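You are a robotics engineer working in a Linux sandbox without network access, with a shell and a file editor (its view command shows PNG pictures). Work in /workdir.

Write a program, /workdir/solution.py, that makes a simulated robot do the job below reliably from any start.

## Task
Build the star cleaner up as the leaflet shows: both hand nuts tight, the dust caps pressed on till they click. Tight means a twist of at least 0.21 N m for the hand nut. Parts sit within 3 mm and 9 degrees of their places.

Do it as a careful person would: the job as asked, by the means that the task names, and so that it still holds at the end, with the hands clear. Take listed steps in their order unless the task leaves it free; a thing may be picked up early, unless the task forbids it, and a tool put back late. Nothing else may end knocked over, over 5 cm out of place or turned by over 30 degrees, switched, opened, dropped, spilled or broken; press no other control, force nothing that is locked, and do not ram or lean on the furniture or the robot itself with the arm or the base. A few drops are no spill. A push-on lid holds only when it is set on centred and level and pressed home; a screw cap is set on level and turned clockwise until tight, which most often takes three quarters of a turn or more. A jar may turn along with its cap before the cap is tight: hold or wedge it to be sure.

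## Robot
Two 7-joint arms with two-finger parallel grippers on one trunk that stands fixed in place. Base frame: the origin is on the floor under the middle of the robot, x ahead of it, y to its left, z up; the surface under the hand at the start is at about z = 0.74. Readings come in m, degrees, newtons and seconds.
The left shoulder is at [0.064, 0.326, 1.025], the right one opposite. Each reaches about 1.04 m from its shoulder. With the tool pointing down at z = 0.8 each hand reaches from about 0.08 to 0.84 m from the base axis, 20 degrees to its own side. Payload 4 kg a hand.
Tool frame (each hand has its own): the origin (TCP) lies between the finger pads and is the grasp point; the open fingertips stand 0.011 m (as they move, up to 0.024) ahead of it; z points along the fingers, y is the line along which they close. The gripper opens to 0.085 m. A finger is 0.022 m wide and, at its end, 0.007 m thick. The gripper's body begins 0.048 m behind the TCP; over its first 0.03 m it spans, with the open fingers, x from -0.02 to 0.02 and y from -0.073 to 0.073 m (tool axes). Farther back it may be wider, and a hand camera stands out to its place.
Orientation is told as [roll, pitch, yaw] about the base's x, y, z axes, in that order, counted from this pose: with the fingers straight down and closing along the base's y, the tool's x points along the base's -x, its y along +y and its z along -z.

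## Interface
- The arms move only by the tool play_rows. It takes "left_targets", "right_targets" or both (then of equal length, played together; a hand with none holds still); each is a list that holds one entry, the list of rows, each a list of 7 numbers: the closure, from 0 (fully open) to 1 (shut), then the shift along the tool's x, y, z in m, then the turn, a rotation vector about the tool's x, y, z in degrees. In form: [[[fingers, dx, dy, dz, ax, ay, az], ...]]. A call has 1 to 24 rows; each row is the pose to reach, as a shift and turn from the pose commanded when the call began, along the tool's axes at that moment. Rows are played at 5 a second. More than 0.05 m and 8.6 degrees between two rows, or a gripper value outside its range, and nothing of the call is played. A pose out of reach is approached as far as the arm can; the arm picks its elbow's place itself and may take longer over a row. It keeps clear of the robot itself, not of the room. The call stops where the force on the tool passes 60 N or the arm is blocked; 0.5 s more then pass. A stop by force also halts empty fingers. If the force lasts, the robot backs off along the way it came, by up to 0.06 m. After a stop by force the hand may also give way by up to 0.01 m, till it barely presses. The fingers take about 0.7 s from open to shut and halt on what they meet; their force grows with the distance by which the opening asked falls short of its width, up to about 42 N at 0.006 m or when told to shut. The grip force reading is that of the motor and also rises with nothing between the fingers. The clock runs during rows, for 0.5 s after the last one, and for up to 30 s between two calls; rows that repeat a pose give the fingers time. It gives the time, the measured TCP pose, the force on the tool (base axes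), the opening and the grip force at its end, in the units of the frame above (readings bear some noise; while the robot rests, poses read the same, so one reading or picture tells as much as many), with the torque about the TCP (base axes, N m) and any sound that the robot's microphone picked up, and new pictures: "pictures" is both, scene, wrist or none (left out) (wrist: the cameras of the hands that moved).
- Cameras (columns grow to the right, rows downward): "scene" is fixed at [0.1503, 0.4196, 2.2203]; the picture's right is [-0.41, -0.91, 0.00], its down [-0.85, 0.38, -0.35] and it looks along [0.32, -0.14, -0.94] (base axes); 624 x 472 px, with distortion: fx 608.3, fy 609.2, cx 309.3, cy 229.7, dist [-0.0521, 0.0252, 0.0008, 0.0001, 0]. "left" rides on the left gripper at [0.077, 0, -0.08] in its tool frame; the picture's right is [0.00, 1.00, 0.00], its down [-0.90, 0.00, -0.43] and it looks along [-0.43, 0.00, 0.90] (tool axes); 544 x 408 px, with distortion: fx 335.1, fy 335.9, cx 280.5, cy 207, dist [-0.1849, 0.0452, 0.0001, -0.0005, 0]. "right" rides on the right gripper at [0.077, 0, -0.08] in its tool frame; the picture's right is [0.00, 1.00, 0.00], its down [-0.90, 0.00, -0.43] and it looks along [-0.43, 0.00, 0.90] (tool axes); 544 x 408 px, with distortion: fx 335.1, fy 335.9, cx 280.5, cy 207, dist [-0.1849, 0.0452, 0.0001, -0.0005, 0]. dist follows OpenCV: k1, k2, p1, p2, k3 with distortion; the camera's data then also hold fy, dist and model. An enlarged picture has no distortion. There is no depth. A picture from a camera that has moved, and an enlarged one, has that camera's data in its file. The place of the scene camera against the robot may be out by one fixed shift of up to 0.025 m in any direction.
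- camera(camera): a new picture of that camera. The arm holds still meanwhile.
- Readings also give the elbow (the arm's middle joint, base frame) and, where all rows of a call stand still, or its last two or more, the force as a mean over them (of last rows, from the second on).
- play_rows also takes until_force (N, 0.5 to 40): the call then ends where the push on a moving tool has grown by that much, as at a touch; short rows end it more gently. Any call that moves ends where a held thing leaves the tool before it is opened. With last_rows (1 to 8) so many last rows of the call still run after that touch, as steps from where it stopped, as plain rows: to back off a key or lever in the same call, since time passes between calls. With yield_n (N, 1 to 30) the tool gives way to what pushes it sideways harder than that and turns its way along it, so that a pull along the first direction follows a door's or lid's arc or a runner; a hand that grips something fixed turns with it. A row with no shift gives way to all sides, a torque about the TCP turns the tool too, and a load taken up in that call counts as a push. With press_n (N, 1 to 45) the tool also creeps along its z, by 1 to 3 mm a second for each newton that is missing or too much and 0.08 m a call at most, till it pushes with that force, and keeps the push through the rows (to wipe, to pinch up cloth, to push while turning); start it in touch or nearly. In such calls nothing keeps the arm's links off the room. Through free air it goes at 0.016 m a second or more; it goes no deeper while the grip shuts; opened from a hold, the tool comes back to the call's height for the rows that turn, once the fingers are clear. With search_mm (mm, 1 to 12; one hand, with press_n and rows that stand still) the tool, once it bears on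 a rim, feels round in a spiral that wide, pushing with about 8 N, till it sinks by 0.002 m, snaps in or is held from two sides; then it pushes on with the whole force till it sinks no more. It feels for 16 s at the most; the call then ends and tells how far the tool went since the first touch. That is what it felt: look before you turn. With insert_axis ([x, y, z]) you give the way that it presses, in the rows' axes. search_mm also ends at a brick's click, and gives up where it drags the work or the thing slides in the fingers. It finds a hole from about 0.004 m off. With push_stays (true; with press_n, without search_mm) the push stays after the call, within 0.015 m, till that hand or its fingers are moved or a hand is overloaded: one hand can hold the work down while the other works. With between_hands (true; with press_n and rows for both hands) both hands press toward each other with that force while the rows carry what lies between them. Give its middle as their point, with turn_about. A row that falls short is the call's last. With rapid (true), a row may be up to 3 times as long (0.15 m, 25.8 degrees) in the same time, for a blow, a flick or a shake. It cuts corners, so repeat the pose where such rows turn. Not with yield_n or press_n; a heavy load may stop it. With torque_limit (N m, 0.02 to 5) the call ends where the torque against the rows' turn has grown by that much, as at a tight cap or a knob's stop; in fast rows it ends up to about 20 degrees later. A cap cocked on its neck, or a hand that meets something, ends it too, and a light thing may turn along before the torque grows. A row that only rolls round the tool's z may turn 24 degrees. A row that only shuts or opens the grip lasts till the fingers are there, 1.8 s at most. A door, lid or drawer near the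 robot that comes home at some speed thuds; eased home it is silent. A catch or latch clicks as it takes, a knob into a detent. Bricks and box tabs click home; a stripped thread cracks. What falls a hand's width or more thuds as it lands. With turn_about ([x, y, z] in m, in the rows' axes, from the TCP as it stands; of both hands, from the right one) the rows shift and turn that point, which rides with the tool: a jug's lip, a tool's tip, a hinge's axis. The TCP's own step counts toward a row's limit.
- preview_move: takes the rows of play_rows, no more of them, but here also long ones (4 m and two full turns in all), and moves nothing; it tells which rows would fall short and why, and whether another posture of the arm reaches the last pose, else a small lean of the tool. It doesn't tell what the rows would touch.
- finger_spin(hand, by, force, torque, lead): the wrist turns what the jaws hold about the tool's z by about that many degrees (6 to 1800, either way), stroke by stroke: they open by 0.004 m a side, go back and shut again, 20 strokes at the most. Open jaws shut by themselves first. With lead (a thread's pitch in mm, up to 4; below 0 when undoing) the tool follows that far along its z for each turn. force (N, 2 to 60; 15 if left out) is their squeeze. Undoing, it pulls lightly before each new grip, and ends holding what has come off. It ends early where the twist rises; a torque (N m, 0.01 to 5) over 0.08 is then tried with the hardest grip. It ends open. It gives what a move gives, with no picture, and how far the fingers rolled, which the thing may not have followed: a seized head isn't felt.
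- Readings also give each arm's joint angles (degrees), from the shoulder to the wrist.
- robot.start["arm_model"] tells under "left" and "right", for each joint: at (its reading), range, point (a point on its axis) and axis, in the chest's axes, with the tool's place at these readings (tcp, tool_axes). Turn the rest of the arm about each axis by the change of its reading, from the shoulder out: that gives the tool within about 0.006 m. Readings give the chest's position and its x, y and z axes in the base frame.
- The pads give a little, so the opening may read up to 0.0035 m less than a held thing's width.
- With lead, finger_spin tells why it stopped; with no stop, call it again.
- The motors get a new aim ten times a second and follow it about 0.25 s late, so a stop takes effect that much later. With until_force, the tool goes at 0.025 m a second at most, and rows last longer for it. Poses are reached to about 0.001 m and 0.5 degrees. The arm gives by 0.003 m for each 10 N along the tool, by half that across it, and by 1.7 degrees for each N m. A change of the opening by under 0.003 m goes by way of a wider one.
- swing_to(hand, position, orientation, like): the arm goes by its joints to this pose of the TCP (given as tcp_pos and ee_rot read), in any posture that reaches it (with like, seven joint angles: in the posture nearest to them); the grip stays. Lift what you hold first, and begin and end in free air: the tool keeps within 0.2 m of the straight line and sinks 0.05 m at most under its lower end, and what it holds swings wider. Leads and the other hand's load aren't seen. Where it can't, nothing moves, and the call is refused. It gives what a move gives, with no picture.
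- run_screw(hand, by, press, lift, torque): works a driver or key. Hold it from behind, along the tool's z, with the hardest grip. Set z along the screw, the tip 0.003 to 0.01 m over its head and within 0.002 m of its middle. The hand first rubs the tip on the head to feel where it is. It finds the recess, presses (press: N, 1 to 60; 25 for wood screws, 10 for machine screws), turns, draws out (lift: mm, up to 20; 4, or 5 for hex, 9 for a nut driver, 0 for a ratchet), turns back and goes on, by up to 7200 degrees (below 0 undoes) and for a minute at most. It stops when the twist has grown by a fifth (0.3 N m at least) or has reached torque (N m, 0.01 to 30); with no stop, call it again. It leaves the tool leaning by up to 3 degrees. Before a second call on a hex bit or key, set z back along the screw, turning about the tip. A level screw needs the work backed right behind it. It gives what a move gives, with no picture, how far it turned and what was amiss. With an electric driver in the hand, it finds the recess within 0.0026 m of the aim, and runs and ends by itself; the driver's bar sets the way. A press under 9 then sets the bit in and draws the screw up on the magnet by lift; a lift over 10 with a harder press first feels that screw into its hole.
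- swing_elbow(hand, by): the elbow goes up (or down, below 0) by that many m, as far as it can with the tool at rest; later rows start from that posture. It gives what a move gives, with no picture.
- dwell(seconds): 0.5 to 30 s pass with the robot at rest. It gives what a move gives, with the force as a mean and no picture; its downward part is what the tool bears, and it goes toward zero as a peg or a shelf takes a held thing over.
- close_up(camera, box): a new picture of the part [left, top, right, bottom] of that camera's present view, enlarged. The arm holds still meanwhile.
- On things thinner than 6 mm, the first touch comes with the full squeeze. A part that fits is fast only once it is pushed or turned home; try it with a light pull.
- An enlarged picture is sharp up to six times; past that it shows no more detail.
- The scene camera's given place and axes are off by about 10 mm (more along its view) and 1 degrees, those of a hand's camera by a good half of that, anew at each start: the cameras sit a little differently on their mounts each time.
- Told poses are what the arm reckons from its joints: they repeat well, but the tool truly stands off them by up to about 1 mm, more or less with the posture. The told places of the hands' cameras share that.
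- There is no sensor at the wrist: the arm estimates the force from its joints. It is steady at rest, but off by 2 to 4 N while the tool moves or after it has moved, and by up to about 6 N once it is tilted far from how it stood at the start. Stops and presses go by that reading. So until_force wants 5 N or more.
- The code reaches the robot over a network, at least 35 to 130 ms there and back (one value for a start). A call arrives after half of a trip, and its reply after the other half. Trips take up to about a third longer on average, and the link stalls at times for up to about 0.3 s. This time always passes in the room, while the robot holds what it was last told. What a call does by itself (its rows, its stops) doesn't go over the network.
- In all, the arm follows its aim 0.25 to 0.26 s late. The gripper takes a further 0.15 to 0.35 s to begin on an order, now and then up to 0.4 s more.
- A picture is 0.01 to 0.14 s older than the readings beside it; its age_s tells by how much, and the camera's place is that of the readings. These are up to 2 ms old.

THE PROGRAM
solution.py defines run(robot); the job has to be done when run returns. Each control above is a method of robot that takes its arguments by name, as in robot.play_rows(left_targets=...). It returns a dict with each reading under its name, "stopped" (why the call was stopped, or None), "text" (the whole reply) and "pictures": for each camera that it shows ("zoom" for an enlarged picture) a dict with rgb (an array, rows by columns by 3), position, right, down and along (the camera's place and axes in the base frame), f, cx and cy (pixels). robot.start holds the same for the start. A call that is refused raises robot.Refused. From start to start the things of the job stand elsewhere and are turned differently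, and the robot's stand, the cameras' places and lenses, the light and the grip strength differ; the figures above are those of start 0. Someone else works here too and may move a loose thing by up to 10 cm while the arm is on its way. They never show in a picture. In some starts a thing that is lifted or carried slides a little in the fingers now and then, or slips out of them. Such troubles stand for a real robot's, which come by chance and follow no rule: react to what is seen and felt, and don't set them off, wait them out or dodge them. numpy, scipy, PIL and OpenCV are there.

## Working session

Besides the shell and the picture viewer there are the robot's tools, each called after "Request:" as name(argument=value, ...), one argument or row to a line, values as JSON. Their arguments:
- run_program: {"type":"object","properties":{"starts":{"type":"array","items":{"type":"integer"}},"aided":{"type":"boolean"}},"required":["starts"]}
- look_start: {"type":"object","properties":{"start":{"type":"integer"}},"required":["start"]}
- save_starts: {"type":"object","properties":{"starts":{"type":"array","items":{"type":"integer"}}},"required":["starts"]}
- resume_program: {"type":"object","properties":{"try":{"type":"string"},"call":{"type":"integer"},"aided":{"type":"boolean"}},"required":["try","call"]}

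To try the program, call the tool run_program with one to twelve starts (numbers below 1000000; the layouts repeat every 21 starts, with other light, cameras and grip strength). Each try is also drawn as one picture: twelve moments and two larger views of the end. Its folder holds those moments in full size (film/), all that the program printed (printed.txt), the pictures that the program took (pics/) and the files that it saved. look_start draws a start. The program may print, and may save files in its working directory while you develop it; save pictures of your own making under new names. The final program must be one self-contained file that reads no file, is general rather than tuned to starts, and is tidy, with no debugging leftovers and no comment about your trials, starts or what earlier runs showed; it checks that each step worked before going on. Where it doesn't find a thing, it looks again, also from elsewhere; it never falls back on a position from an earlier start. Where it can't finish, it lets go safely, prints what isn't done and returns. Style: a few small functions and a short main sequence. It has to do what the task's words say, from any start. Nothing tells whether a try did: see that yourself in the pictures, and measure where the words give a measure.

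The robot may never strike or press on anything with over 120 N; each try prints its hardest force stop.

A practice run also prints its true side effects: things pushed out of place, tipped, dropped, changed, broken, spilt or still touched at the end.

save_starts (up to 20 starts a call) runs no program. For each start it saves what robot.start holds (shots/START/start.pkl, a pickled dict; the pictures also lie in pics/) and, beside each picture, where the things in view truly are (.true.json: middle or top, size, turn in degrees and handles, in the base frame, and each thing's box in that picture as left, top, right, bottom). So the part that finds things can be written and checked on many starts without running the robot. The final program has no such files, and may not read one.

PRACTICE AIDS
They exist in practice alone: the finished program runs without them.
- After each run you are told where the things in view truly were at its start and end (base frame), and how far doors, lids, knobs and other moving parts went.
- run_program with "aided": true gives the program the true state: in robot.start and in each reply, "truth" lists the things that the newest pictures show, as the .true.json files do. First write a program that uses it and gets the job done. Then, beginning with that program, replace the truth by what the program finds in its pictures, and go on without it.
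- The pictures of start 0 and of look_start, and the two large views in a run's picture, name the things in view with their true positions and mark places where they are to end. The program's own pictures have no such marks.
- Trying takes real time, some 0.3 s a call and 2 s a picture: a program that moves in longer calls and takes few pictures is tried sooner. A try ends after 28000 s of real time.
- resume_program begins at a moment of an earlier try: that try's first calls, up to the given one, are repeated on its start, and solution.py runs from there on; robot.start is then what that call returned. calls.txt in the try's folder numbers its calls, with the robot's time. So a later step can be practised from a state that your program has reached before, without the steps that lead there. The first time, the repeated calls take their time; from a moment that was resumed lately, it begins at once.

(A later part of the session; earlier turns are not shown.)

```bash
cd /workdir && cat src/e_handling.py src/f_job.py
```

```text
@dataclass(eq=False)
class Grasp:
    """A way for an arm to take a part."""
    arm: Arm
    part: Part
    twist: float            # the tool's yaw less the part's
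    lean: float = 0         # about the line along which the fingers close
    room: float = 0.016     # how much wider than the part the fingers open
    score: float = 0
    shift: tuple = (0, 0, 0)

    def pose(self, place):
        """The tool's pose when the part is at this place."""
        sin, cos, yaw = np.sin(np.radians(self.lean)), np.cos(np.radians(self.lean)), place[3] + self.twist
        offset = np.add([0.015 * sin, 0, fingertip(self.part.kind.width) * cos + 0.011 * sin + 0.003], self.shift)
        return place[:3] + turn(yaw) @ offset, tool_axes([0, self.lean, yaw])

    def balls(self, width):
        """The hand and the part in it."""
        position, axes = self.pose(self.part.place)
        outline = (self.part.outline() - position) @ axes
        return np.vstack([hand_balls(width), np.c_[outline, np.full(len(outline), 0.002)]])


def grasps(bench, arm, part, any_way=False, obstacles=()):
    """The grasps of a part that the arm reaches with the hand clear of everything else, best first.

    Unless any way will do, they are those with an upright hand, with which the part can be mounted.
    """
    kind, found = part.kind, []
    near = [other for other in bench.others(part) + list(obstacles) if other.distance(part.place[:3]) < 0.15]
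    twists = np.arange(kind.grip_yaw, 360, 15 if not kind.period or (any_way and kind is NUT) else kind.period)
    shifts = [(0.0, 0.0, 0.0)] + [(x, 0, 0.004) for x in ((0,) if kind in (ORANGE, BLUE) else (0, 0.006, -0.006)) if any_way]
    for twist in twists if arm.serves(part.place) else ():
        unease = abs(wrap(part.place[3] + twist - arm.easy_yaw(part.place)))
        options = (Grasp(arm, part, twist, lean) for lean in range(0, 43 if any_way else 1, 3) if unease < 130)
        options = (grasp for grasp in options if arm.reaches(*grasp.pose(part.place), 4 * (any_way and kind is BAR)))
        for option in islice(options, 2):
            for room, shift in [(0.016, 0 * UP)] + [(0.009, np.array(shift)) for shift in shifts]:
                grasp = replace(option, room=room, shift=shift)
                clearance = bench.clearance(*grasp.pose(part.place), hand_balls(kind.width + room), near)
                grasp.score = min(clearance, 0.012) + room / 2 - np.linalg.norm(shift) / 4 - grasp.lean / 4000 - unease / 40000
                found += [grasp] * int(clearance > 0.0015)
    return sorted(found, key=lambda grasp: -grasp.score)


def look_again(bench, arm, part, position, axes):
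    """Look at a part from above this pose of the hand; returns it as it lies now."""
    bench.call_on(arm)
    bench.travel(arm, position + 0.08 * UP, axes)
    view = arm.look()
    for fresh in bench.update(view):
        if fresh.kind is part.kind and np.linalg.norm(fresh.place[:2] - part.place[:2]) < 0.02:
            fresh.place = fit_part(view, fresh.kind, fresh.place, 0.002)[0]
            return fresh
    bench.loose = [other for other in bench.loose if other is not part]
    raise Setback(f"the {part.kind.name} is not where it was", part.place)


def pick(bench, planned, any_way=False):
    arm, kind = planned.arm, planned.part.kind
    arm.width = kind.width + planned.room
    part = look_again(bench, arm, planned.part, *planned.pose(planned.part.place))
    options = grasps(bench, arm, part, any_way)
    if not options:
        raise Setback(f"there is no room to take the {kind.name}")
    yaw = planned.part.place[3] + planned.twist
    grasp = max(options, key=lambda option: option.score - abs(wrap(part.place[3] + option.twist - yaw)) / 20000)
    position, axes = grasp.pose(part.place)
    arm.width = kind.width + grasp.room
    bench.travel(arm, position + 0.04 * UP, axes)
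    arrived = arm.move(position, axes, 0.005, until_force=8)
    if arrived:
        arm.grip(0)
    if not arrived or not -0.003 < arm.reading("opening") - kind.width < (0.012 if any_way else 0.003):
        arm.grip(kind.width + grasp.room)
        arm.move(position + 0.05 * UP, axes)
        raise Setback(f"the fingers did not close on the {kind.name}", part.place)
    bench.loose.remove(part)
    arm.grasp = grasp
    arm.move(position + 0.035 * UP, axes, 0.012)
    arm.check_hold()
    return grasp


def free_place(bench, grasp, user, obstacles=()):
    """The nearest free place where the held part can be set down, and be taken again by the user with an upright hand."""
    arm, kind = grasp.arm, grasp.part.kind
    spots = [np.array([x, y, TABLE]) for x in np.arange(0.32, 0.8, 0.02) for y in bench.base[1] + np.arange(-0.46, 0.47, 0.02)]
    spots = [spot for spot in spots if arm.serves(spot) and user.serves(spot, 0.03) and user.reaches(spot + 0.15 * UP, TOOL_DOWN)]
    spots = np.array(sorted(spots, key=lambda spot: np.linalg.norm(spot - arm.position)))
    others = bench.others() + list(obstacles)
    for room in (0.035, 0.02, 0.01):
        for spot in spots[bench.distance(spots, others) > kind.radius + room]:
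            for yaw in arm.easy_yaw(spot) - grasp.twist + np.array([0, 30, -30, 60, -60, 90]):
                part = Part(kind, np.r_[spot, yaw])
                position, axes = grasp.pose(part.place)
                if (arm.reaches(position + 0.04 * UP, axes) and part.outline()[:, 0].min() > 0.27
                        and bench.distance(part.outline(), others).min() > room
                        and bench.clearance(position, axes, hand_balls(kind.width + grasp.room), others) > 0.008
                        and any(again.score > 0.012 for again in grasps(bench, user, part, False, obstacles))):
                    return part
    raise Unfinished(f"there is no free place for the {kind.name}")


def let_go(arm, rise):
    grasp, arm.grasp = arm.grasp, None
    arm.grip(arm.reading("opening") + min(grasp.room, 0.012))
    arm.move(arm.position + rise * UP, step=0.02)


def put_down(bench, arm, user, obstacles=()):
    part = free_place(bench, arm.grasp, user, obstacles)
    position, axes = arm.grasp.pose(part.place)
    bench.travel(arm, position + 0.035 * UP, axes)
    arm.move(position + 0.0005 * UP, axes, 0.005, until_force=8)
    let_go(arm, 0.05)
    bench.loose.append(part)


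def rake_pose(arm, bar):
    """Where the open fingers stand behind a far bar, and the way along which they pull it."""
    yaw = arm.easy_yaw(bar.place) + wrap(bar.place[3] + 90 - arm.easy_yaw(bar.place), 180)
    way = turn(yaw)[:, 0]
    for lean in range(10, 46, 3):
        sin, cos, tip = np.sin(np.radians(lean)), np.cos(np.radians(lean)), fingertip(FULL_WIDTH)
        position = bar.place[:3] - way * (0.036 + 0.011 * cos - tip * sin) + (tip * cos + 0.011 * sin + 0.003) * UP
        if arm.reaches(position, tool_axes([0, lean, yaw]), 1):
            break
    return position, tool_axes([0, lean, yaw]), way


def rake(bench, bar):
    """Draw a bar that lies too far off for a grasp nearer, with the open fingers."""
    arm = bench.arm_for(bar.place)
    arm.width = FULL_WIDTH
    position, axes, way = rake_pose(arm, bar)
    bar = look_again(bench, arm, bar, position + 0.09 * way + 0.04 * UP, axes)
    position, axes, way = rake_pose(arm, bar)
    pulls = []
    for slant in (0, 10, -10, 20, -20, 30, -30):
        for length in np.arange(0.02, 0.25, 0.01):
            moved = Part(BAR, bar.place + np.r_[turn(slant) @ way * length, 0])
            if bench.distance(moved.outline(), []).min() < min(0.008, bench.distance(bar.outline(), []).min()):
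                break
            pulls.append((np.linalg.norm(arm.shortfall(moved.place[:3] + 0.1 * UP, TOOL_DOWN)) + 10 * length + abs(slant) / 10, moved))
    if not pulls or bench.clearance(position, axes, hand_balls(FULL_WIDTH), bench.others(bar)) < 0.002:
        raise Unfinished("the bridge bar is out of reach")
    moved = min(pulls, key=lambda pull: pull[0])[1]
    bench.travel(arm, position + 0.04 * UP, axes)
    if arm.move(position, axes, 0.005, until_force=8):
        arm.move(position + 0.018 * way, axes, 0.005, until_force=15)
        arm.move(arm.position + (moved.place - bar.place)[:3], axes, 0.005, until_force=15)
    arm.move(arm.position + 0.05 * UP - 0.004 * way)
    bench.loose.remove(bar)
    bench.look_for(moved.place)


def bring_near(bench, parts, user, obstacles=()):
    """Move one of the parts toward a place where the user can take it with an upright hand."""
    options = [grasp for part in parts for arm in bench.arms for grasp in grasps(bench, arm, part, True)[:1]]
    if not options and parts[0].kind is BAR:
        return rake(bench, parts[0])
    if not options:
        blockers = [other for other in bench.loose if any(other is not part and other.distance(part.place[:3]) < 0.08 for part in parts)]
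        options = [grasp for part in blockers for arm in bench.arms for grasp in grasps(bench, arm, part, True)[:1]]
        obstacles = [*obstacles, *(Part(ORANGE, part.place) for part in parts)]
    if not options:
        raise Unfinished(f"no {parts[0].kind.name} is within reach")
    grasp = pick(bench, max(options, key=lambda grasp: grasp.score + 0.002 * (grasp.arm is user)), True)
    put_down(bench, grasp.arm, user if grasp.lean < 14 else grasp.arm, obstacles)


def fetch(bench, arm, kind):
    """Get a part of this kind into the arm's hand, with the hand upright."""
    for _ in range(5):
        for shift in (0, 0.04, -0.04):
            if not any(part.kind is kind for part in bench.loose):
                for view in bench.sweep(shift):
                    bench.update(view)
        parts = [part for part in bench.loose if part.kind is kind]
        if not parts:
            raise Unfinished(f"no {kind.name} was found")
        options = [grasp for part in parts for grasp in grasps(bench, arm, part)[:1]]
        if options:
            return pick(bench, max(options, key=lambda grasp: grasp.score + grasp.part.place[1] * arm.side / 50))
        bring_near(bench, parts, arm)
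    raise Setback(f"no {kind.name} could be brought within reach")


NUT_TORQUE = 0.5
PITCH = 0.00125
LOWEST_TCP = PIN_TOP - 0.046        # below this the gripper's body would meet the pin
SEARCH = [(0, 0, 0), (0, 0, 0), (0, 1.2, 0), (0, -1.2, 0), (1, 0, 0), (-1, 0, 0), (0, 0, 4), (0, 0, -4),
          (0, 2.4, 0), (0, -2.4, 0), (2, 0, 0), (-2, 0, 0)]         # x and y in mm, and yaw


def plan():
    """The leaflet's steps: the kind of part, its upright's offset to the left of the base's middle, and its height."""
    pairs = [((ORANGE, SHAFT), (RING, -SHAFT)), ((BLUE, -SHAFT), (RING, SHAFT))] * 3
    stacks = [(kind, offset, DECK + level * RING.height) for level, pair in enumerate(pairs) for kind, offset in pair]
    return stacks + [(BAR, 0, SHOULDER)] + [(kind, side * offset, SHOULDER + BAR.height)
                                            for kind, offset in ((NUT, POST), (CAP, SHAFT)) for side in (1, -1)]


def seat(base, kind, offset, height):
    return Part(kind, upright(base, offset) + [0, 0, height - TABLE, 90])


def check_grasp(arm):
    """See how the part sits in the fingers, and allow for it."""
    grasp, kind = arm.grasp, arm.grasp.part.kind
    view = arm.look()
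    position, axes = view.tool
    yaw = tool_angles(axes)[2]
    expected = np.r_[0, 0, 0, yaw - grasp.twist]
    expected[:3] = position - grasp.pose(expected)[0]
    edges = kind.edges[np.abs((placed(kind.edges[:, :3], expected)[0] - position) @ axes[:, 1]) < kind.width / 2 + 0.002]
    spans = [np.r_[0.005 * axes[:, 0], 0], np.r_[0.002 * axes[:, 1], 0], [0, 0, 0.006, 0],
             [0, 0, 0, np.degrees(0.003 / (kind.radius + kind.half_length)) * bool(kind.period)]]
    place, quality = fit([view], edges, expected - [0, 0, 0.002, 0], spans, 4)
    print("inhand", kind.name, np.round(1000 * (place - expected)[:3] @ turn(yaw), 2), round((place - expected)[3], 2), round(quality, 2))
    if quality < 0.6:
        raise Setback(f"the {kind.name} sits askew in the fingers")
    grasp.shift -= (place - expected)[:3] @ turn(yaw)
    grasp.twist -= (place - expected)[3]


def insert(arm, place):
    """Lower the held part over its upright to this place, feeling for the way where it catches."""
    for dx, dy, twist in SEARCH:
        position, axes = arm.grasp.pose(place + [dx / 1000, dy / 1000, 0, twist])
        arm.move(np.r_[position[:2], arm.position[2]], axes)
        arm.move(position, axes, 0.004, until_force=9)
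        arm.check_hold()
        miss = arm.measured()[0] - position
        print("insert", (dx, dy, twist), np.round(1000 * miss, 1), arm.reading("contact_force"), bool(arm.reply["stopped"]))
        if miss[2] < 0.0045:
            return
        if not (dx or dy or twist):         # the chamfers push the hand the right way
            place = place + np.r_[miss[:2], 0, 0]
        arm.move(arm.position + 0.004 * UP)
    raise Setback(f"the {arm.grasp.part.kind.name} does not go on")


def find_seated(bench, arm, goal):
    """The part's place if it is seen to sit where it belongs, else None."""
    spans = np.diag([0.001, 0.001, 0.004, {ORANGE: 6, BLUE: 6, NUT: 22}.get(goal.kind, 0)])
    for aside in (0, 0.03):
        view = bench.look_down(arm, goal.place, PIN_TOP + 0.055, arm.mount_yaw, aside)
        place, quality = fit([view], goal.kind.edges, goal.place, spans)
        print("seated", goal.kind.name, np.round(1000 * (place - goal.place)[:3], 1), round((place - goal.place)[3], 1), round(quality, 2))
        if quality > 0.65 and abs(place[2] - goal.place[2]) < 0.003:
            return place


def holds_twist(bench, arm, goal):
    """Whether the nut is down on the bar and stands a firm twist."""
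    place = find_seated(bench, arm, goal)
    if place is None:
        return False
    grasp = Grasp(arm, goal, arm.mount_yaw - place[3] + wrap(place[3] + NUT.grip_yaw - arm.mount_yaw, NUT.period), shift=0.002 * UP)
    position, axes = grasp.pose(np.r_[goal.place[:3], place[3]])
    arm.move(position, axes, 0.005, until_force=8)
    arm.grip(0)
    arm.play([(arm.position, turn(-angle) @ arm.axes) for angle in np.arange(1, 21)], torque_limit=NUT_TORQUE)
    print("twist", arm.reading("torque"), arm.reading("opening"), round(tool_angles(axes)[2] - arm.reading("ee_rot")[2], 1), arm.reply["stopped"])
    tight = bool(arm.reply["stopped"])
    arm.grip(NUT.width + 0.014)
    return tight


def tighten(bench, arm, goal):
    """Run the held nut, which rests on its stud, down till it is tight."""
    arm.grasp, foot = None, goal.place[2] + 0.0075
    for _ in range(8):
        text = arm.call("finger_spin", hand=arm.name, by=1080, lead=1000 * PITCH, torque=NUT_TORQUE)
        arm.width = arm.reading("opening")
        print("spin", [line for line in text.split("\n") if not line.startswith(("left", "right", "chest"))], arm.position, arm.reading("ee_rot"))
        foot = max(goal.place[2], foot - float(re.search(r"rolled: (\S+)", text)[1]) / 360 * PITCH)
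        if "twist" in text and holds_twist(bench, arm, goal):
            return
        position = Grasp(arm, goal, 0).pose(np.r_[goal.place[:2], foot + 0.002, 0])[0]
        arm.move(position, tool_axes([0, 0, tool_angles(arm.axes)[2]]), 0.005, until_force=8)
    raise Unfinished("a hand nut does not get tight")


def press_home(arm, place):
    """Press the held cap on till it clicks."""
    for force in (7, 9, 12, 16, 22):
        print("press", force, np.round(1000 * (arm.measured()[0] - arm.grasp.pose(place)[0]), 1), [line[:40] for line in arm.reply["text"].split("\n") if not line.startswith(("left", "right", "chest"))])
        if "snap" in arm.reply["text"]:
            return
        arm.move(np.r_[arm.position[:2], arm.grasp.pose(place)[0][2] - 0.008], step=0.003, until_force=force)
        arm.check_hold()
    if "snap" not in arm.reply["text"]:
        raise Setback("the dust cap did not click")


def mount(bench, arm, goal):
    kind, grasp = goal.kind, fetch(bench, arm, goal.kind)
    place = np.r_[goal.place[:3], arm.mount_yaw - grasp.twist]
    if kind in (ORANGE, BLUE, BAR):
        place[3] += wrap(goal.place[3] - place[3], kind.period)
    bench.travel(arm, *grasp.pose(np.r_[place[:2], PIN_TOP + 0.012, place[3]]))
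    check_grasp(arm)
    short = max({NUT: 0.006, CAP: 0.003}.get(kind, 0), LOWEST_TCP - grasp.pose(place)[0][2])
    insert(arm, place + [0, 0, short, 0])
    if kind is NUT:
        tighten(bench, arm, goal)
    else:
        if kind is CAP:
            press_home(arm, place)
        let_go(arm, PIN_TOP + 0.04 - arm.position[2])
    if find_seated(bench, arm, goal) is None:
        raise Setback(f"the {kind.name} is not seen in its place", goal.place)


def make_room(bench, steps):
    """Move the parts away that the finished work would shut in."""
    finished = [seat(bench.base, *step) for step in steps]
    for part in list(bench.loose):
        if not any(grasp.score > 0.008 for arm in bench.arms for grasp in grasps(bench, arm, part, True, finished)):
            if bench.distance(part.place[:3], []) < 0.1 and part.kind is not BAR:
                bring_near(bench, [part], bench.arms[int(bench.base[1] < 0)], finished)
                return make_room(bench, steps)


def persist(bench, action, *arguments):
    """Try an action till it works.  After a setback, empty the hands and look where things have got to."""
    near = None
    for _ in range(8):
        try:
            for arm in bench.arms:
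                if arm.grasp:
                    put_down(bench, arm, arm)
            if near is not None:
                bench.look_for(near)
            return action(bench, *arguments)
        except Setback as setback:
            print(f"Setback: {setback}.")
            near, last = setback.near, setback
    raise Unfinished(last)


def run(robot):
    arms = [Arm(robot, "left", 1), Arm(robot, "right", -1)]
    bench = set_up(arms)
    steps = plan()
    persist(bench, make_room, steps)
    for step in steps:
        arm = arms[int(upright(bench.base, step[1])[1] < 0)]
        goal = seat(arm.base, *step)
        persist(bench, mount, arm, goal)
        bench.mounted.append(goal)
    for arm in arms:
        bench.park(arm)
```

Request:
run_program(
  starts=[0,2,3,4,6,7,8,10],
)

```text
start 0: the program ran to its end; ended at 1725 s after 734 calls; force stops 0; side effects: star cap is still touched; picture: runs/018_start0/film.png
truly, at the start (base frame, m): orange star wheel middle [0.463, 0.073, 0.747], turned 159.0 degrees; spacer ring middle [0.635, -0.112, 0.747], turned 141.0 degrees; blue star wheel middle [0.704, -0.299, 0.747], turned 157.0 degrees; spacer ring middle [0.496, 0.249, 0.747], turned 98.0 degrees; orange star wheel middle [0.628, 0.305, 0.747], turned 17.0 degrees; spacer ring middle [0.412, 0.192, 0.747], turned 22.0 degrees; blue star wheel middle [0.741, -0.084, 0.747], turned 23.0 degrees; spacer ring middle [0.575, 0.024, 0.747], turned -41.0 degrees; orange star wheel middle [0.566, 0.496, 0.747], turned 8.0 degrees; spacer ring middle [0.738, -0.189, 0.747], turned -17.0 degrees; blue star wheel middle [0.57, -0.341, 0.747], turned -158.0 degrees; spacer ring middle [0.527, -0.031, 0.747], turned 83.0 degrees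; bridge bar middle [0.797, 0.485, 0.746], turned -89.0 degrees; hand nut middle [0.748, 0.024, 0.749], turned -96.0 degrees; dust cap middle [0.676, -0.192, 0.749], turned -104.0 degrees; hand nut middle [0.593, -0.216, 0.749], turned 67.0 degrees
truly, at the end (base frame, m): orange star wheel middle [0.674, 0.113, 0.843], turned 90.0 degrees; blue star wheel middle [0.674, 0.047, 0.829], turned -90.0 degrees; orange star wheel middle [0.674, 0.113, 0.815], turned -90.0 degrees; blue star wheel middle [0.674, 0.047, 0.857], turned 30.0 degrees; orange star wheel middle [0.674, 0.113, 0.787], turned -90.0 degrees; blue star wheel middle [0.674, 0.047, 0.801], turned 150.0 degrees; bridge bar middle [0.674, 0.08, 0.872], turned 90.0 degrees; hand nut middle [0.674, 0.18, 0.887], turned -8.0 degrees; dust cap middle [0.674, 0.113, 0.887], turned -175.0 degrees; hand nut middle [0.674, -0.02, 0.887], turned 127.0 degrees; dust cap middle [0.674, 0.047, 0.897], turned 177.0 degrees; leaflet middle [0.919, 0.105, 0.873], turned -91.0 degrees
.py", line 1034, in run
    try: _run(robot)
         ~~~~^^^^^^^
  File "solution.py", line 982, in run
    persist(bench, mount, arm, goal)
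    ~~~~~~~^^^^^^^^^^^^^^^^^^^^^^^^^
  File "solution.py", line 971, in persist
    raise Unfinished(last)
<run_path>.Unfinished: the dust cap does not go on

start 2: the program ran to its end; ended at 1224 s after 437 calls; force stops 0; side effects: none; picture: runs/018_start2/film.png
truly, at the start (base frame, m): orange star wheel middle [0.538, 0.097, 0.747], turned 0.0 degrees; spacer ring middle [0.536, -0.014, 0.747], turned -36.0 degrees; blue star wheel middle [0.509, -0.286, 0.747], turned 99.0 degrees; spacer ring middle [0.413, -0.011, 0.747], turned 123.0 degrees; orange star wheel middle [0.384, 0.079, 0.747], turned 103.0 degrees; spacer ring middle [0.368, 0.217, 0.747], turned -37.0 degrees; blue star wheel middle [0.634, -0.22, 0.747], turned -4.0 degrees; spacer ring middle [0.408, -0.115, 0.747], turned -137.0 degrees; orange star wheel middle [0.549, 0.264, 0.747], turned 1.0 degrees; spacer ring middle [0.728, -0.214, 0.747], turned 141.0 degrees; blue star wheel middle [0.65, -0.499, 0.747], turned 163.0 degrees; spacer ring middle [0.782, 0.023, 0.747], turned -72.0 degrees; bridge bar middle [0.789, 0.374, 0.746], turned -114.0 degrees; hand nut middle [0.863, -0.325, 0.749], turned -48.0 degrees; dust cap middle [0.776, -0.504, 0.749], turned 114.0 degrees; hand nut middle [0.628, -0.311, 0.749], turned -140.0 degrees
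truly, at the end (base frame, m): orange star wheel middle [0.674, 0.013, 0.815], turned -90.0 degrees; blue star wheel middle [0.674, -0.053, 0.829], turned -150.0 degrees; orange star wheel middle [0.674, 0.013, 0.843], turned 31.0 degrees; blue star wheel middle [0.674, -0.053, 0.857], turned 90.0 degrees; orange star wheel middle [0.674, 0.013, 0.787], turned -90.0 degrees; blue star wheel middle [0.674, -0.053, 0.801], turned -90.0 degrees; bridge bar middle [0.674, -0.019, 0.872], turned -90.0 degrees; hand nut middle [0.674, -0.12, 0.887], turned -8.0 degrees; dust cap middle [0.674, -0.053, 0.887], turned -154.0 degrees; hand nut middle [0.674, 0.08, 0.887], turned 168.0 degrees; dust cap middle [0.674, 0.013, 0.887], turned 55.0 degrees

start 3: the program ran to its end; ended at 1442 s after 555 calls; force stops 0; side effects: star cap is still touched; picture: runs/018_start3/film.png
truly, at the start (base frame, m): orange star wheel middle [0.49, 0.161, 0.747], turned -18.0 degrees; spacer ring middle [0.567, -0.18, 0.747], turned 56.0 degrees; blue star wheel middle [0.581, -0.419, 0.747], turned 66.0 degrees; spacer ring middle [0.706, 0.104, 0.747], turned 136.0 degrees; orange star wheel middle [0.451, 0.005, 0.747], turned -82.0 degrees; spacer ring middle [0.773, -0.08, 0.747], turned 25.0 degrees; blue star wheel middle [0.333, -0.269, 0.747], turned -110.0 degrees; spacer ring middle [0.397, -0.146, 0.747], turned -116.0 degrees; orange star wheel middle [0.605, 0.328, 0.747], turned 172.0 degrees; spacer ring middle [0.549, -0.12, 0.747], turned 17.0 degrees; blue star wheel middle [0.718, -0.352, 0.747], turned 36.0 degrees; spacer ring middle [0.538, 0.052, 0.747], turned -52.0 degrees; bridge bar middle [0.792, 0.253, 0.746], turned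 -50.0 degrees; hand nut middle [0.592, -0.064, 0.749], turned 135.0 degrees; dust cap middle [0.687, -0.482, 0.749], turned 66.0 degrees; hand nut middle [0.794, -0.492, 0.749], turned -170.0 degrees
truly, at the end (base frame, m): orange star wheel middle [0.674, -0.037, 0.815], turned 30.0 degrees; blue star wheel middle [0.674, -0.103, 0.801], turned 150.0 degrees; orange star wheel middle [0.674, -0.037, 0.787], turned -30.0 degrees; blue star wheel middle [0.674, -0.103, 0.857], turned -30.0 degrees; orange star wheel middle [0.674, -0.036, 0.843], turned -150.0 degrees; blue star wheel middle [0.674, -0.103, 0.829], turned 149.0 degrees; bridge bar middle [0.674, -0.07, 0.872], turned 90.0 degrees; hand nut middle [0.674, 0.03, 0.887], turned -145.0 degrees; dust cap middle [0.674, -0.036, 0.888], turned -98.0 degrees; hand nut middle [0.674, -0.17, 0.887], turned -100.0 degrees; dust cap middle [0.561, -0.089, 0.749], turned 9.0 degrees; leaflet middle [0.916, -0.102, 0.873], turned -91.0 degrees
n.py", line 1034, in run
    try: _run(robot)
         ~~~~^^^^^^^
  File "solution.py", line 982, in run
    persist(bench, mount, arm, goal)
    ~~~~~~~^^^^^^^^^^^^^^^^^^^^^^^^^
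  File "solution.py", line 971, in persist
    raise Unfinished(last)
<run_path>.Unfinished: the dust cap did not click

start 4: the program ran to its end; ended at 1385 s after 538 calls; force stops 0; side effects: star cap is still touched; picture: runs/018_start4/film.png
truly, at the start (base frame, m): orange star wheel middle [0.506, 0.405, 0.747], turned -103.0 degrees; spacer ring middle [0.517, 0.096, 0.747], turned 129.0 degrees; blue star wheel middle [0.448, -0.116, 0.747], turned 27.0 degrees; spacer ring middle [0.587, 0.207, 0.747], turned -24.0 degrees; orange star wheel middle [0.897, 0.374, 0.747], turned -64.0 degrees; spacer ring middle [0.614, 0.277, 0.747], turned 101.0 degrees; blue star wheel middle [0.602, -0.155, 0.747], turned 99.0 degrees; spacer ring middle [0.722, 0.254, 0.747], turned -129.0 degrees; orange star wheel middle [0.484, 0.195, 0.747], turned -174.0 degrees; spacer ring middle [0.415, 0.039, 0.747], turned -92.0 degrees; blue star wheel middle [0.597, -0.285, 0.747], turned 18.0 degrees; spacer ring middle [0.546, -0.039, 0.747], turned -139.0 degrees; bridge bar middle [0.717, 0.404, 0.746], turned -114.0 degrees; hand nut middle [0.494, -0.239, 0.749], turned -97.0 degrees; dust cap middle [0.853, -0.205, 0.749], turned -77.0 degrees; hand nut middle [0.857, -0.305, 0.749], turned 164.0 degrees
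truly, at the end (base frame, m): orange star wheel middle [0.674, 0.113, 0.787], turned 150.0 degrees; blue star wheel middle [0.674, 0.047, 0.801], turned -30.0 degrees; orange star wheel middle [0.674, 0.113, 0.843], turned -150.0 degrees; blue star wheel middle [0.674, 0.047, 0.829], turned 30.0 degrees; orange star wheel middle [0.674, 0.113, 0.815], turned 90.0 degrees; blue star wheel middle [0.674, 0.047, 0.857], turned -30.0 degrees; bridge bar middle [0.675, 0.08, 0.872], turned 90.0 degrees; hand nut middle [0.674, 0.18, 0.887], turned 169.0 degrees; dust cap middle [0.675, 0.113, 0.888], turned -177.0 degrees; leaflet middle [0.91, 0.067, 0.873], turned -87.0 degrees
n.py", line 1034, in run
    try: _run(robot)
         ~~~~^^^^^^^
  File "solution.py", line 982, in run
    persist(bench, mount, arm, goal)
    ~~~~~~~^^^^^^^^^^^^^^^^^^^^^^^^^
  File "solution.py", line 971, in persist
    raise Unfinished(last)
<run_path>.Unfinished: the dust cap did not click

start 6: the program ran to its end; ended at 1280 s after 496 calls; force stops 0; side effects: star cap is still touched; picture: runs/018_start6/film.png
truly, at the start (base frame, m): orange star wheel middle [0.506, 0.109, 0.747], turned -165.0 degrees; spacer ring middle [0.557, -0.262, 0.747], turned 119.0 degrees; blue star wheel middle [0.541, -0.08, 0.747], turned 141.0 degrees; spacer ring middle [0.622, 0.175, 0.747], turned -20.0 degrees; orange star wheel middle [0.641, 0.062, 0.747], turned 107.0 degrees; spacer ring middle [0.527, -0.183, 0.747], turned 62.0 degrees; blue star wheel middle [0.648, -0.334, 0.747], turned 170.0 degrees; spacer ring middle [0.785, -0.262, 0.747], turned 151.0 degrees; orange star wheel middle [0.58, 0.275, 0.747], turned -31.0 degrees; spacer ring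 middle [0.774, -0.105, 0.747], turned -130.0 degrees; blue star wheel middle [0.328, -0.31, 0.747], turned 69.0 degrees; spacer ring middle [0.399, 0.029, 0.747], turned -30.0 degrees; bridge bar middle [0.762, 0.137, 0.746], turned 77.0 degrees; hand nut middle [0.629, -0.484, 0.749], turned -8.0 degrees; dust cap middle [0.66, -0.539, 0.749], turned -168.0 degrees; hand nut middle [0.742, -0.395, 0.749], turned 140.0 degrees
truly, at the end (base frame, m): orange star wheel middle [0.674, -0.087, 0.787], turned -90.0 degrees; blue star wheel middle [0.674, -0.152, 0.857], turned 150.0 degrees; orange star wheel middle [0.674, -0.087, 0.815], turned 88.0 degrees; blue star wheel middle [0.674, -0.153, 0.801], turned -90.0 degrees; orange star wheel middle [0.674, -0.086, 0.843], turned 30.0 degrees; blue star wheel middle [0.674, -0.152, 0.829], turned 151.0 degrees; bridge bar middle [0.674, -0.12, 0.872], turned -90.0 degrees; hand nut middle [0.674, -0.02, 0.887], turned 78.0 degrees; dust cap middle [0.675, -0.087, 0.888], turned -172.0 degrees; hand nut middle [0.674, -0.22, 0.887], turned -145.0 degrees; dust cap middle [0.558, -0.019, 0.749], turned 54.0 degrees; leaflet middle [0.924, -0.158, 0.873], turned -88.0 degrees
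n.py", line 1034, in run
    try: _run(robot)
         ~~~~^^^^^^^
  File "solution.py", line 982, in run
    persist(bench, mount, arm, goal)
    ~~~~~~~^^^^^^^^^^^^^^^^^^^^^^^^^
  File "solution.py", line 971, in persist
    raise Unfinished(last)
<run_path>.Unfinished: the dust cap did not click

start 7: the program ran to its end; ended at 1432 s after 546 calls; force stops 0; side effects: star cap is still touched; picture: runs/018_start7/film.png
truly, at the start (base frame, m): orange star wheel middle [0.517, 0.132, 0.747], turned -102.0 degrees; spacer ring middle [0.427, 0.034, 0.747], turned 131.0 degrees; blue star wheel middle [0.355, -0.269, 0.747], turned 147.0 degrees; spacer ring middle [0.513, -0.101, 0.747], turned -40.0 degrees; orange star wheel middle [0.662, 0.116, 0.747], turned -20.0 degrees; spacer ring middle [0.511, -0.042, 0.747], turned 43.0 degrees; blue star wheel middle [0.611, -0.295, 0.747], turned 44.0 degrees; spacer ring middle [0.584, -0.117, 0.747], turned -54.0 degrees; orange star wheel middle [0.532, 0.339, 0.747], turned 88.0 degrees; spacer ring middle [0.428, -0.025, 0.747], turned -176.0 degrees; blue star wheel middle [0.524, -0.489, 0.747], turned -10.0 degrees; spacer ring middle [0.771, -0.02, 0.747], turned -34.0 degrees; bridge bar middle [0.722, 0.305, 0.746], turned 111.0 degrees; hand nut middle [0.719, -0.548, 0.749], turned -163.0 degrees; dust cap middle [0.78, -0.162, 0.749], turned -42.0 degrees; hand nut middle [0.747, -0.312, 0.749], turned 2.0 degrees
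truly, at the end (base frame, m): orange star wheel middle [0.674, -0.037, 0.787], turned -30.0 degrees; blue star wheel middle [0.674, -0.103, 0.857], turned -151.0 degrees; orange star wheel middle [0.674, -0.037, 0.843], turned -91.0 degrees; blue star wheel middle [0.674, -0.102, 0.829], turned 150.0 degrees; orange star wheel middle [0.674, -0.037, 0.815], turned 90.0 degrees; blue star wheel middle [0.674, -0.103, 0.801], turned 90.0 degrees; bridge bar middle [0.674, -0.069, 0.872], turned -90.0 degrees; hand nut middle [0.674, 0.03, 0.887], turned -147.0 degrees; dust cap middle [0.674, -0.036, 0.888], turned -150.0 degrees; hand nut middle [0.674, -0.17, 0.887], turned 33.0 degrees; dust cap middle [0.812, -0.346, 0.749], turned -33.0 degrees; leaflet middle [0.916, -0.068, 0.873], turned -89.0 degrees
n.py", line 1034, in run
    try: _run(robot)
         ~~~~^^^^^^^
  File "solution.py", line 982, in run
    persist(bench, mount, arm, goal)
    ~~~~~~~^^^^^^^^^^^^^^^^^^^^^^^^^
  File "solution.py", line 971, in persist
    raise Unfinished(last)
<run_path>.Unfinished: the dust cap did not click

start 8: the program ran to its end; ended at 1310 s after 503 calls; force stops 0; side effects: star cap is still touched; picture: runs/018_start8/film.png
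truly, at the start (base frame, m): orange star wheel middle [0.491, 0.17, 0.747], turned -78.0 degrees; spacer ring middle [0.387, -0.182, 0.747], turned -145.0 degrees; blue star wheel middle [0.502, -0.392, 0.747], turned 150.0 degrees; spacer ring middle [0.381, -0.097, 0.747], turned 20.0 degrees; orange star wheel middle [0.638, 0.282, 0.747], turned -152.0 degrees; spacer ring middle [0.512, -0.089, 0.747], turned 172.0 degrees; blue star wheel middle [0.675, -0.261, 0.747], turned -59.0 degrees; spacer ring middle [0.579, -0.201, 0.747], turned -67.0 degrees; orange star wheel middle [0.516, 0.332, 0.747], turned 85.0 degrees; spacer ring middle [0.454, -0.045, 0.747], turned -133.0 degrees; blue star wheel middle [0.645, -0.41, 0.747], turned 83.0 degrees; spacer ring middle [0.585, 0.106, 0.747], turned -27.0 degrees; bridge bar middle [0.767, 0.298, 0.746], turned -89.0 degrees; hand nut middle [0.56, 0.005, 0.749], turned -80.0 degrees; dust cap middle [0.774, -0.243, 0.749], turned -90.0 degrees; hand nut middle [0.913, -0.315, 0.749], turned -85.0 degrees
truly, at the end (base frame, m): orange star wheel middle [0.674, 0.013, 0.843], turned -149.0 degrees; blue star wheel middle [0.674, -0.052, 0.829], turned -90.0 degrees; orange star wheel middle [0.674, 0.013, 0.815], turned 150.0 degrees; blue star wheel middle [0.674, -0.052, 0.857], turned 30.0 degrees; orange star wheel middle [0.674, 0.013, 0.787], turned -31.0 degrees; blue star wheel middle [0.674, -0.053, 0.801], turned -150.0 degrees; bridge bar middle [0.675, -0.02, 0.872], turned 90.0 degrees; hand nut middle [0.674, 0.08, 0.887], turned -54.0 degrees; dust cap middle [0.674, 0.013, 0.888], turned -82.0 degrees; hand nut middle [0.674, -0.12, 0.887], turned -8.0 degrees; dust cap middle [0.765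, -0.147, 0.749], turned 129.0 degrees; leaflet middle [0.911, 0.061, 0.873], turned -89.0 degrees
n.py", line 1034, in run
    try: _run(robot)
         ~~~~^^^^^^^
  File "solution.py", line 982, in run
    persist(bench, mount, arm, goal)
    ~~~~~~~^^^^^^^^^^^^^^^^^^^^^^^^^
  File "solution.py", line 971, in persist
    raise Unfinished(last)
<run_path>.Unfinished: the dust cap did not click

start 10: the program ran to its end; ended at 1340 s after 500 calls; force stops 0; side effects: star cap is still touched; picture: runs/018_start10/film.png
truly, at the start (base frame, m): orange star wheel middle [0.451, 0.007, 0.747], turned 177.0 degrees; spacer ring middle [0.567, 0.055, 0.747], turned -16.0 degrees; blue star wheel middle [0.547, -0.33, 0.747], turned -97.0 degrees; spacer ring middle [0.422, -0.173, 0.747], turned -139.0 degrees; orange star wheel middle [0.575, 0.142, 0.747], turned 2.0 degrees; spacer ring middle [0.536, -0.015, 0.747], turned 65.0 degrees; blue star wheel middle [0.549, -0.196, 0.747], turned -177.0 degrees; spacer ring middle [0.544, -0.426, 0.747], turned -173.0 degrees; orange star wheel middle [0.677, 0.26, 0.747], turned 75.0 degrees; spacer ring middle [0.572, -0.07, 0.747], turned 163.0 degrees; blue star wheel middle [0.625, -0.526, 0.747], turned -50.0 degrees; spacer ring middle [0.459, -0.305, 0.747], turned 98.0 degrees; bridge bar middle [0.812, 0.338, 0.746], turned 72.0 degrees; hand nut middle [0.83, -0.281, 0.749], turned -24.0 degrees; dust cap middle [0.669, -0.245, 0.749], turned -131.0 degrees; hand nut middle [0.708, -0.347, 0.749], turned 138.0 degrees
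truly, at the end (base frame, m): orange star wheel middle [0.674, -0.037, 0.787], turned -150.0 degrees; blue star wheel middle [0.674, -0.103, 0.829], turned -30.0 degrees; orange star wheel middle [0.674, -0.037, 0.815], turned 30.0 degrees; blue star wheel middle [0.674, -0.103, 0.857], turned -91.0 degrees; orange star wheel middle [0.674, -0.037, 0.843], turned 90.0 degrees; blue star wheel middle [0.674, -0.103, 0.801], turned 30.0 degrees; bridge bar middle [0.674, -0.071, 0.872], turned 90.0 degrees; hand nut middle [0.674, -0.17, 0.887], turned -54.0 degrees; dust cap middle [0.674, -0.037, 0.888], turned 176.0 degrees; hand nut middle [0.674, 0.03, 0.887], turned 127.0 degrees; dust cap middle [0.916, -0.336, 0.749], turned 70.0 degrees; leaflet middle [0.901, -0.022, 0.873], turned -95.0 degrees
n.py", line 1034, in run
    try: _run(robot)
         ~~~~^^^^^^^
  File "solution.py", line 982, in run
    persist(bench, mount, arm, goal)
    ~~~~~~~^^^^^^^^^^^^^^^^^^^^^^^^^
  File "solution.py", line 971, in persist
    raise Unfinished(last)
<run_path>.Unfinished: the dust cap did not click
```

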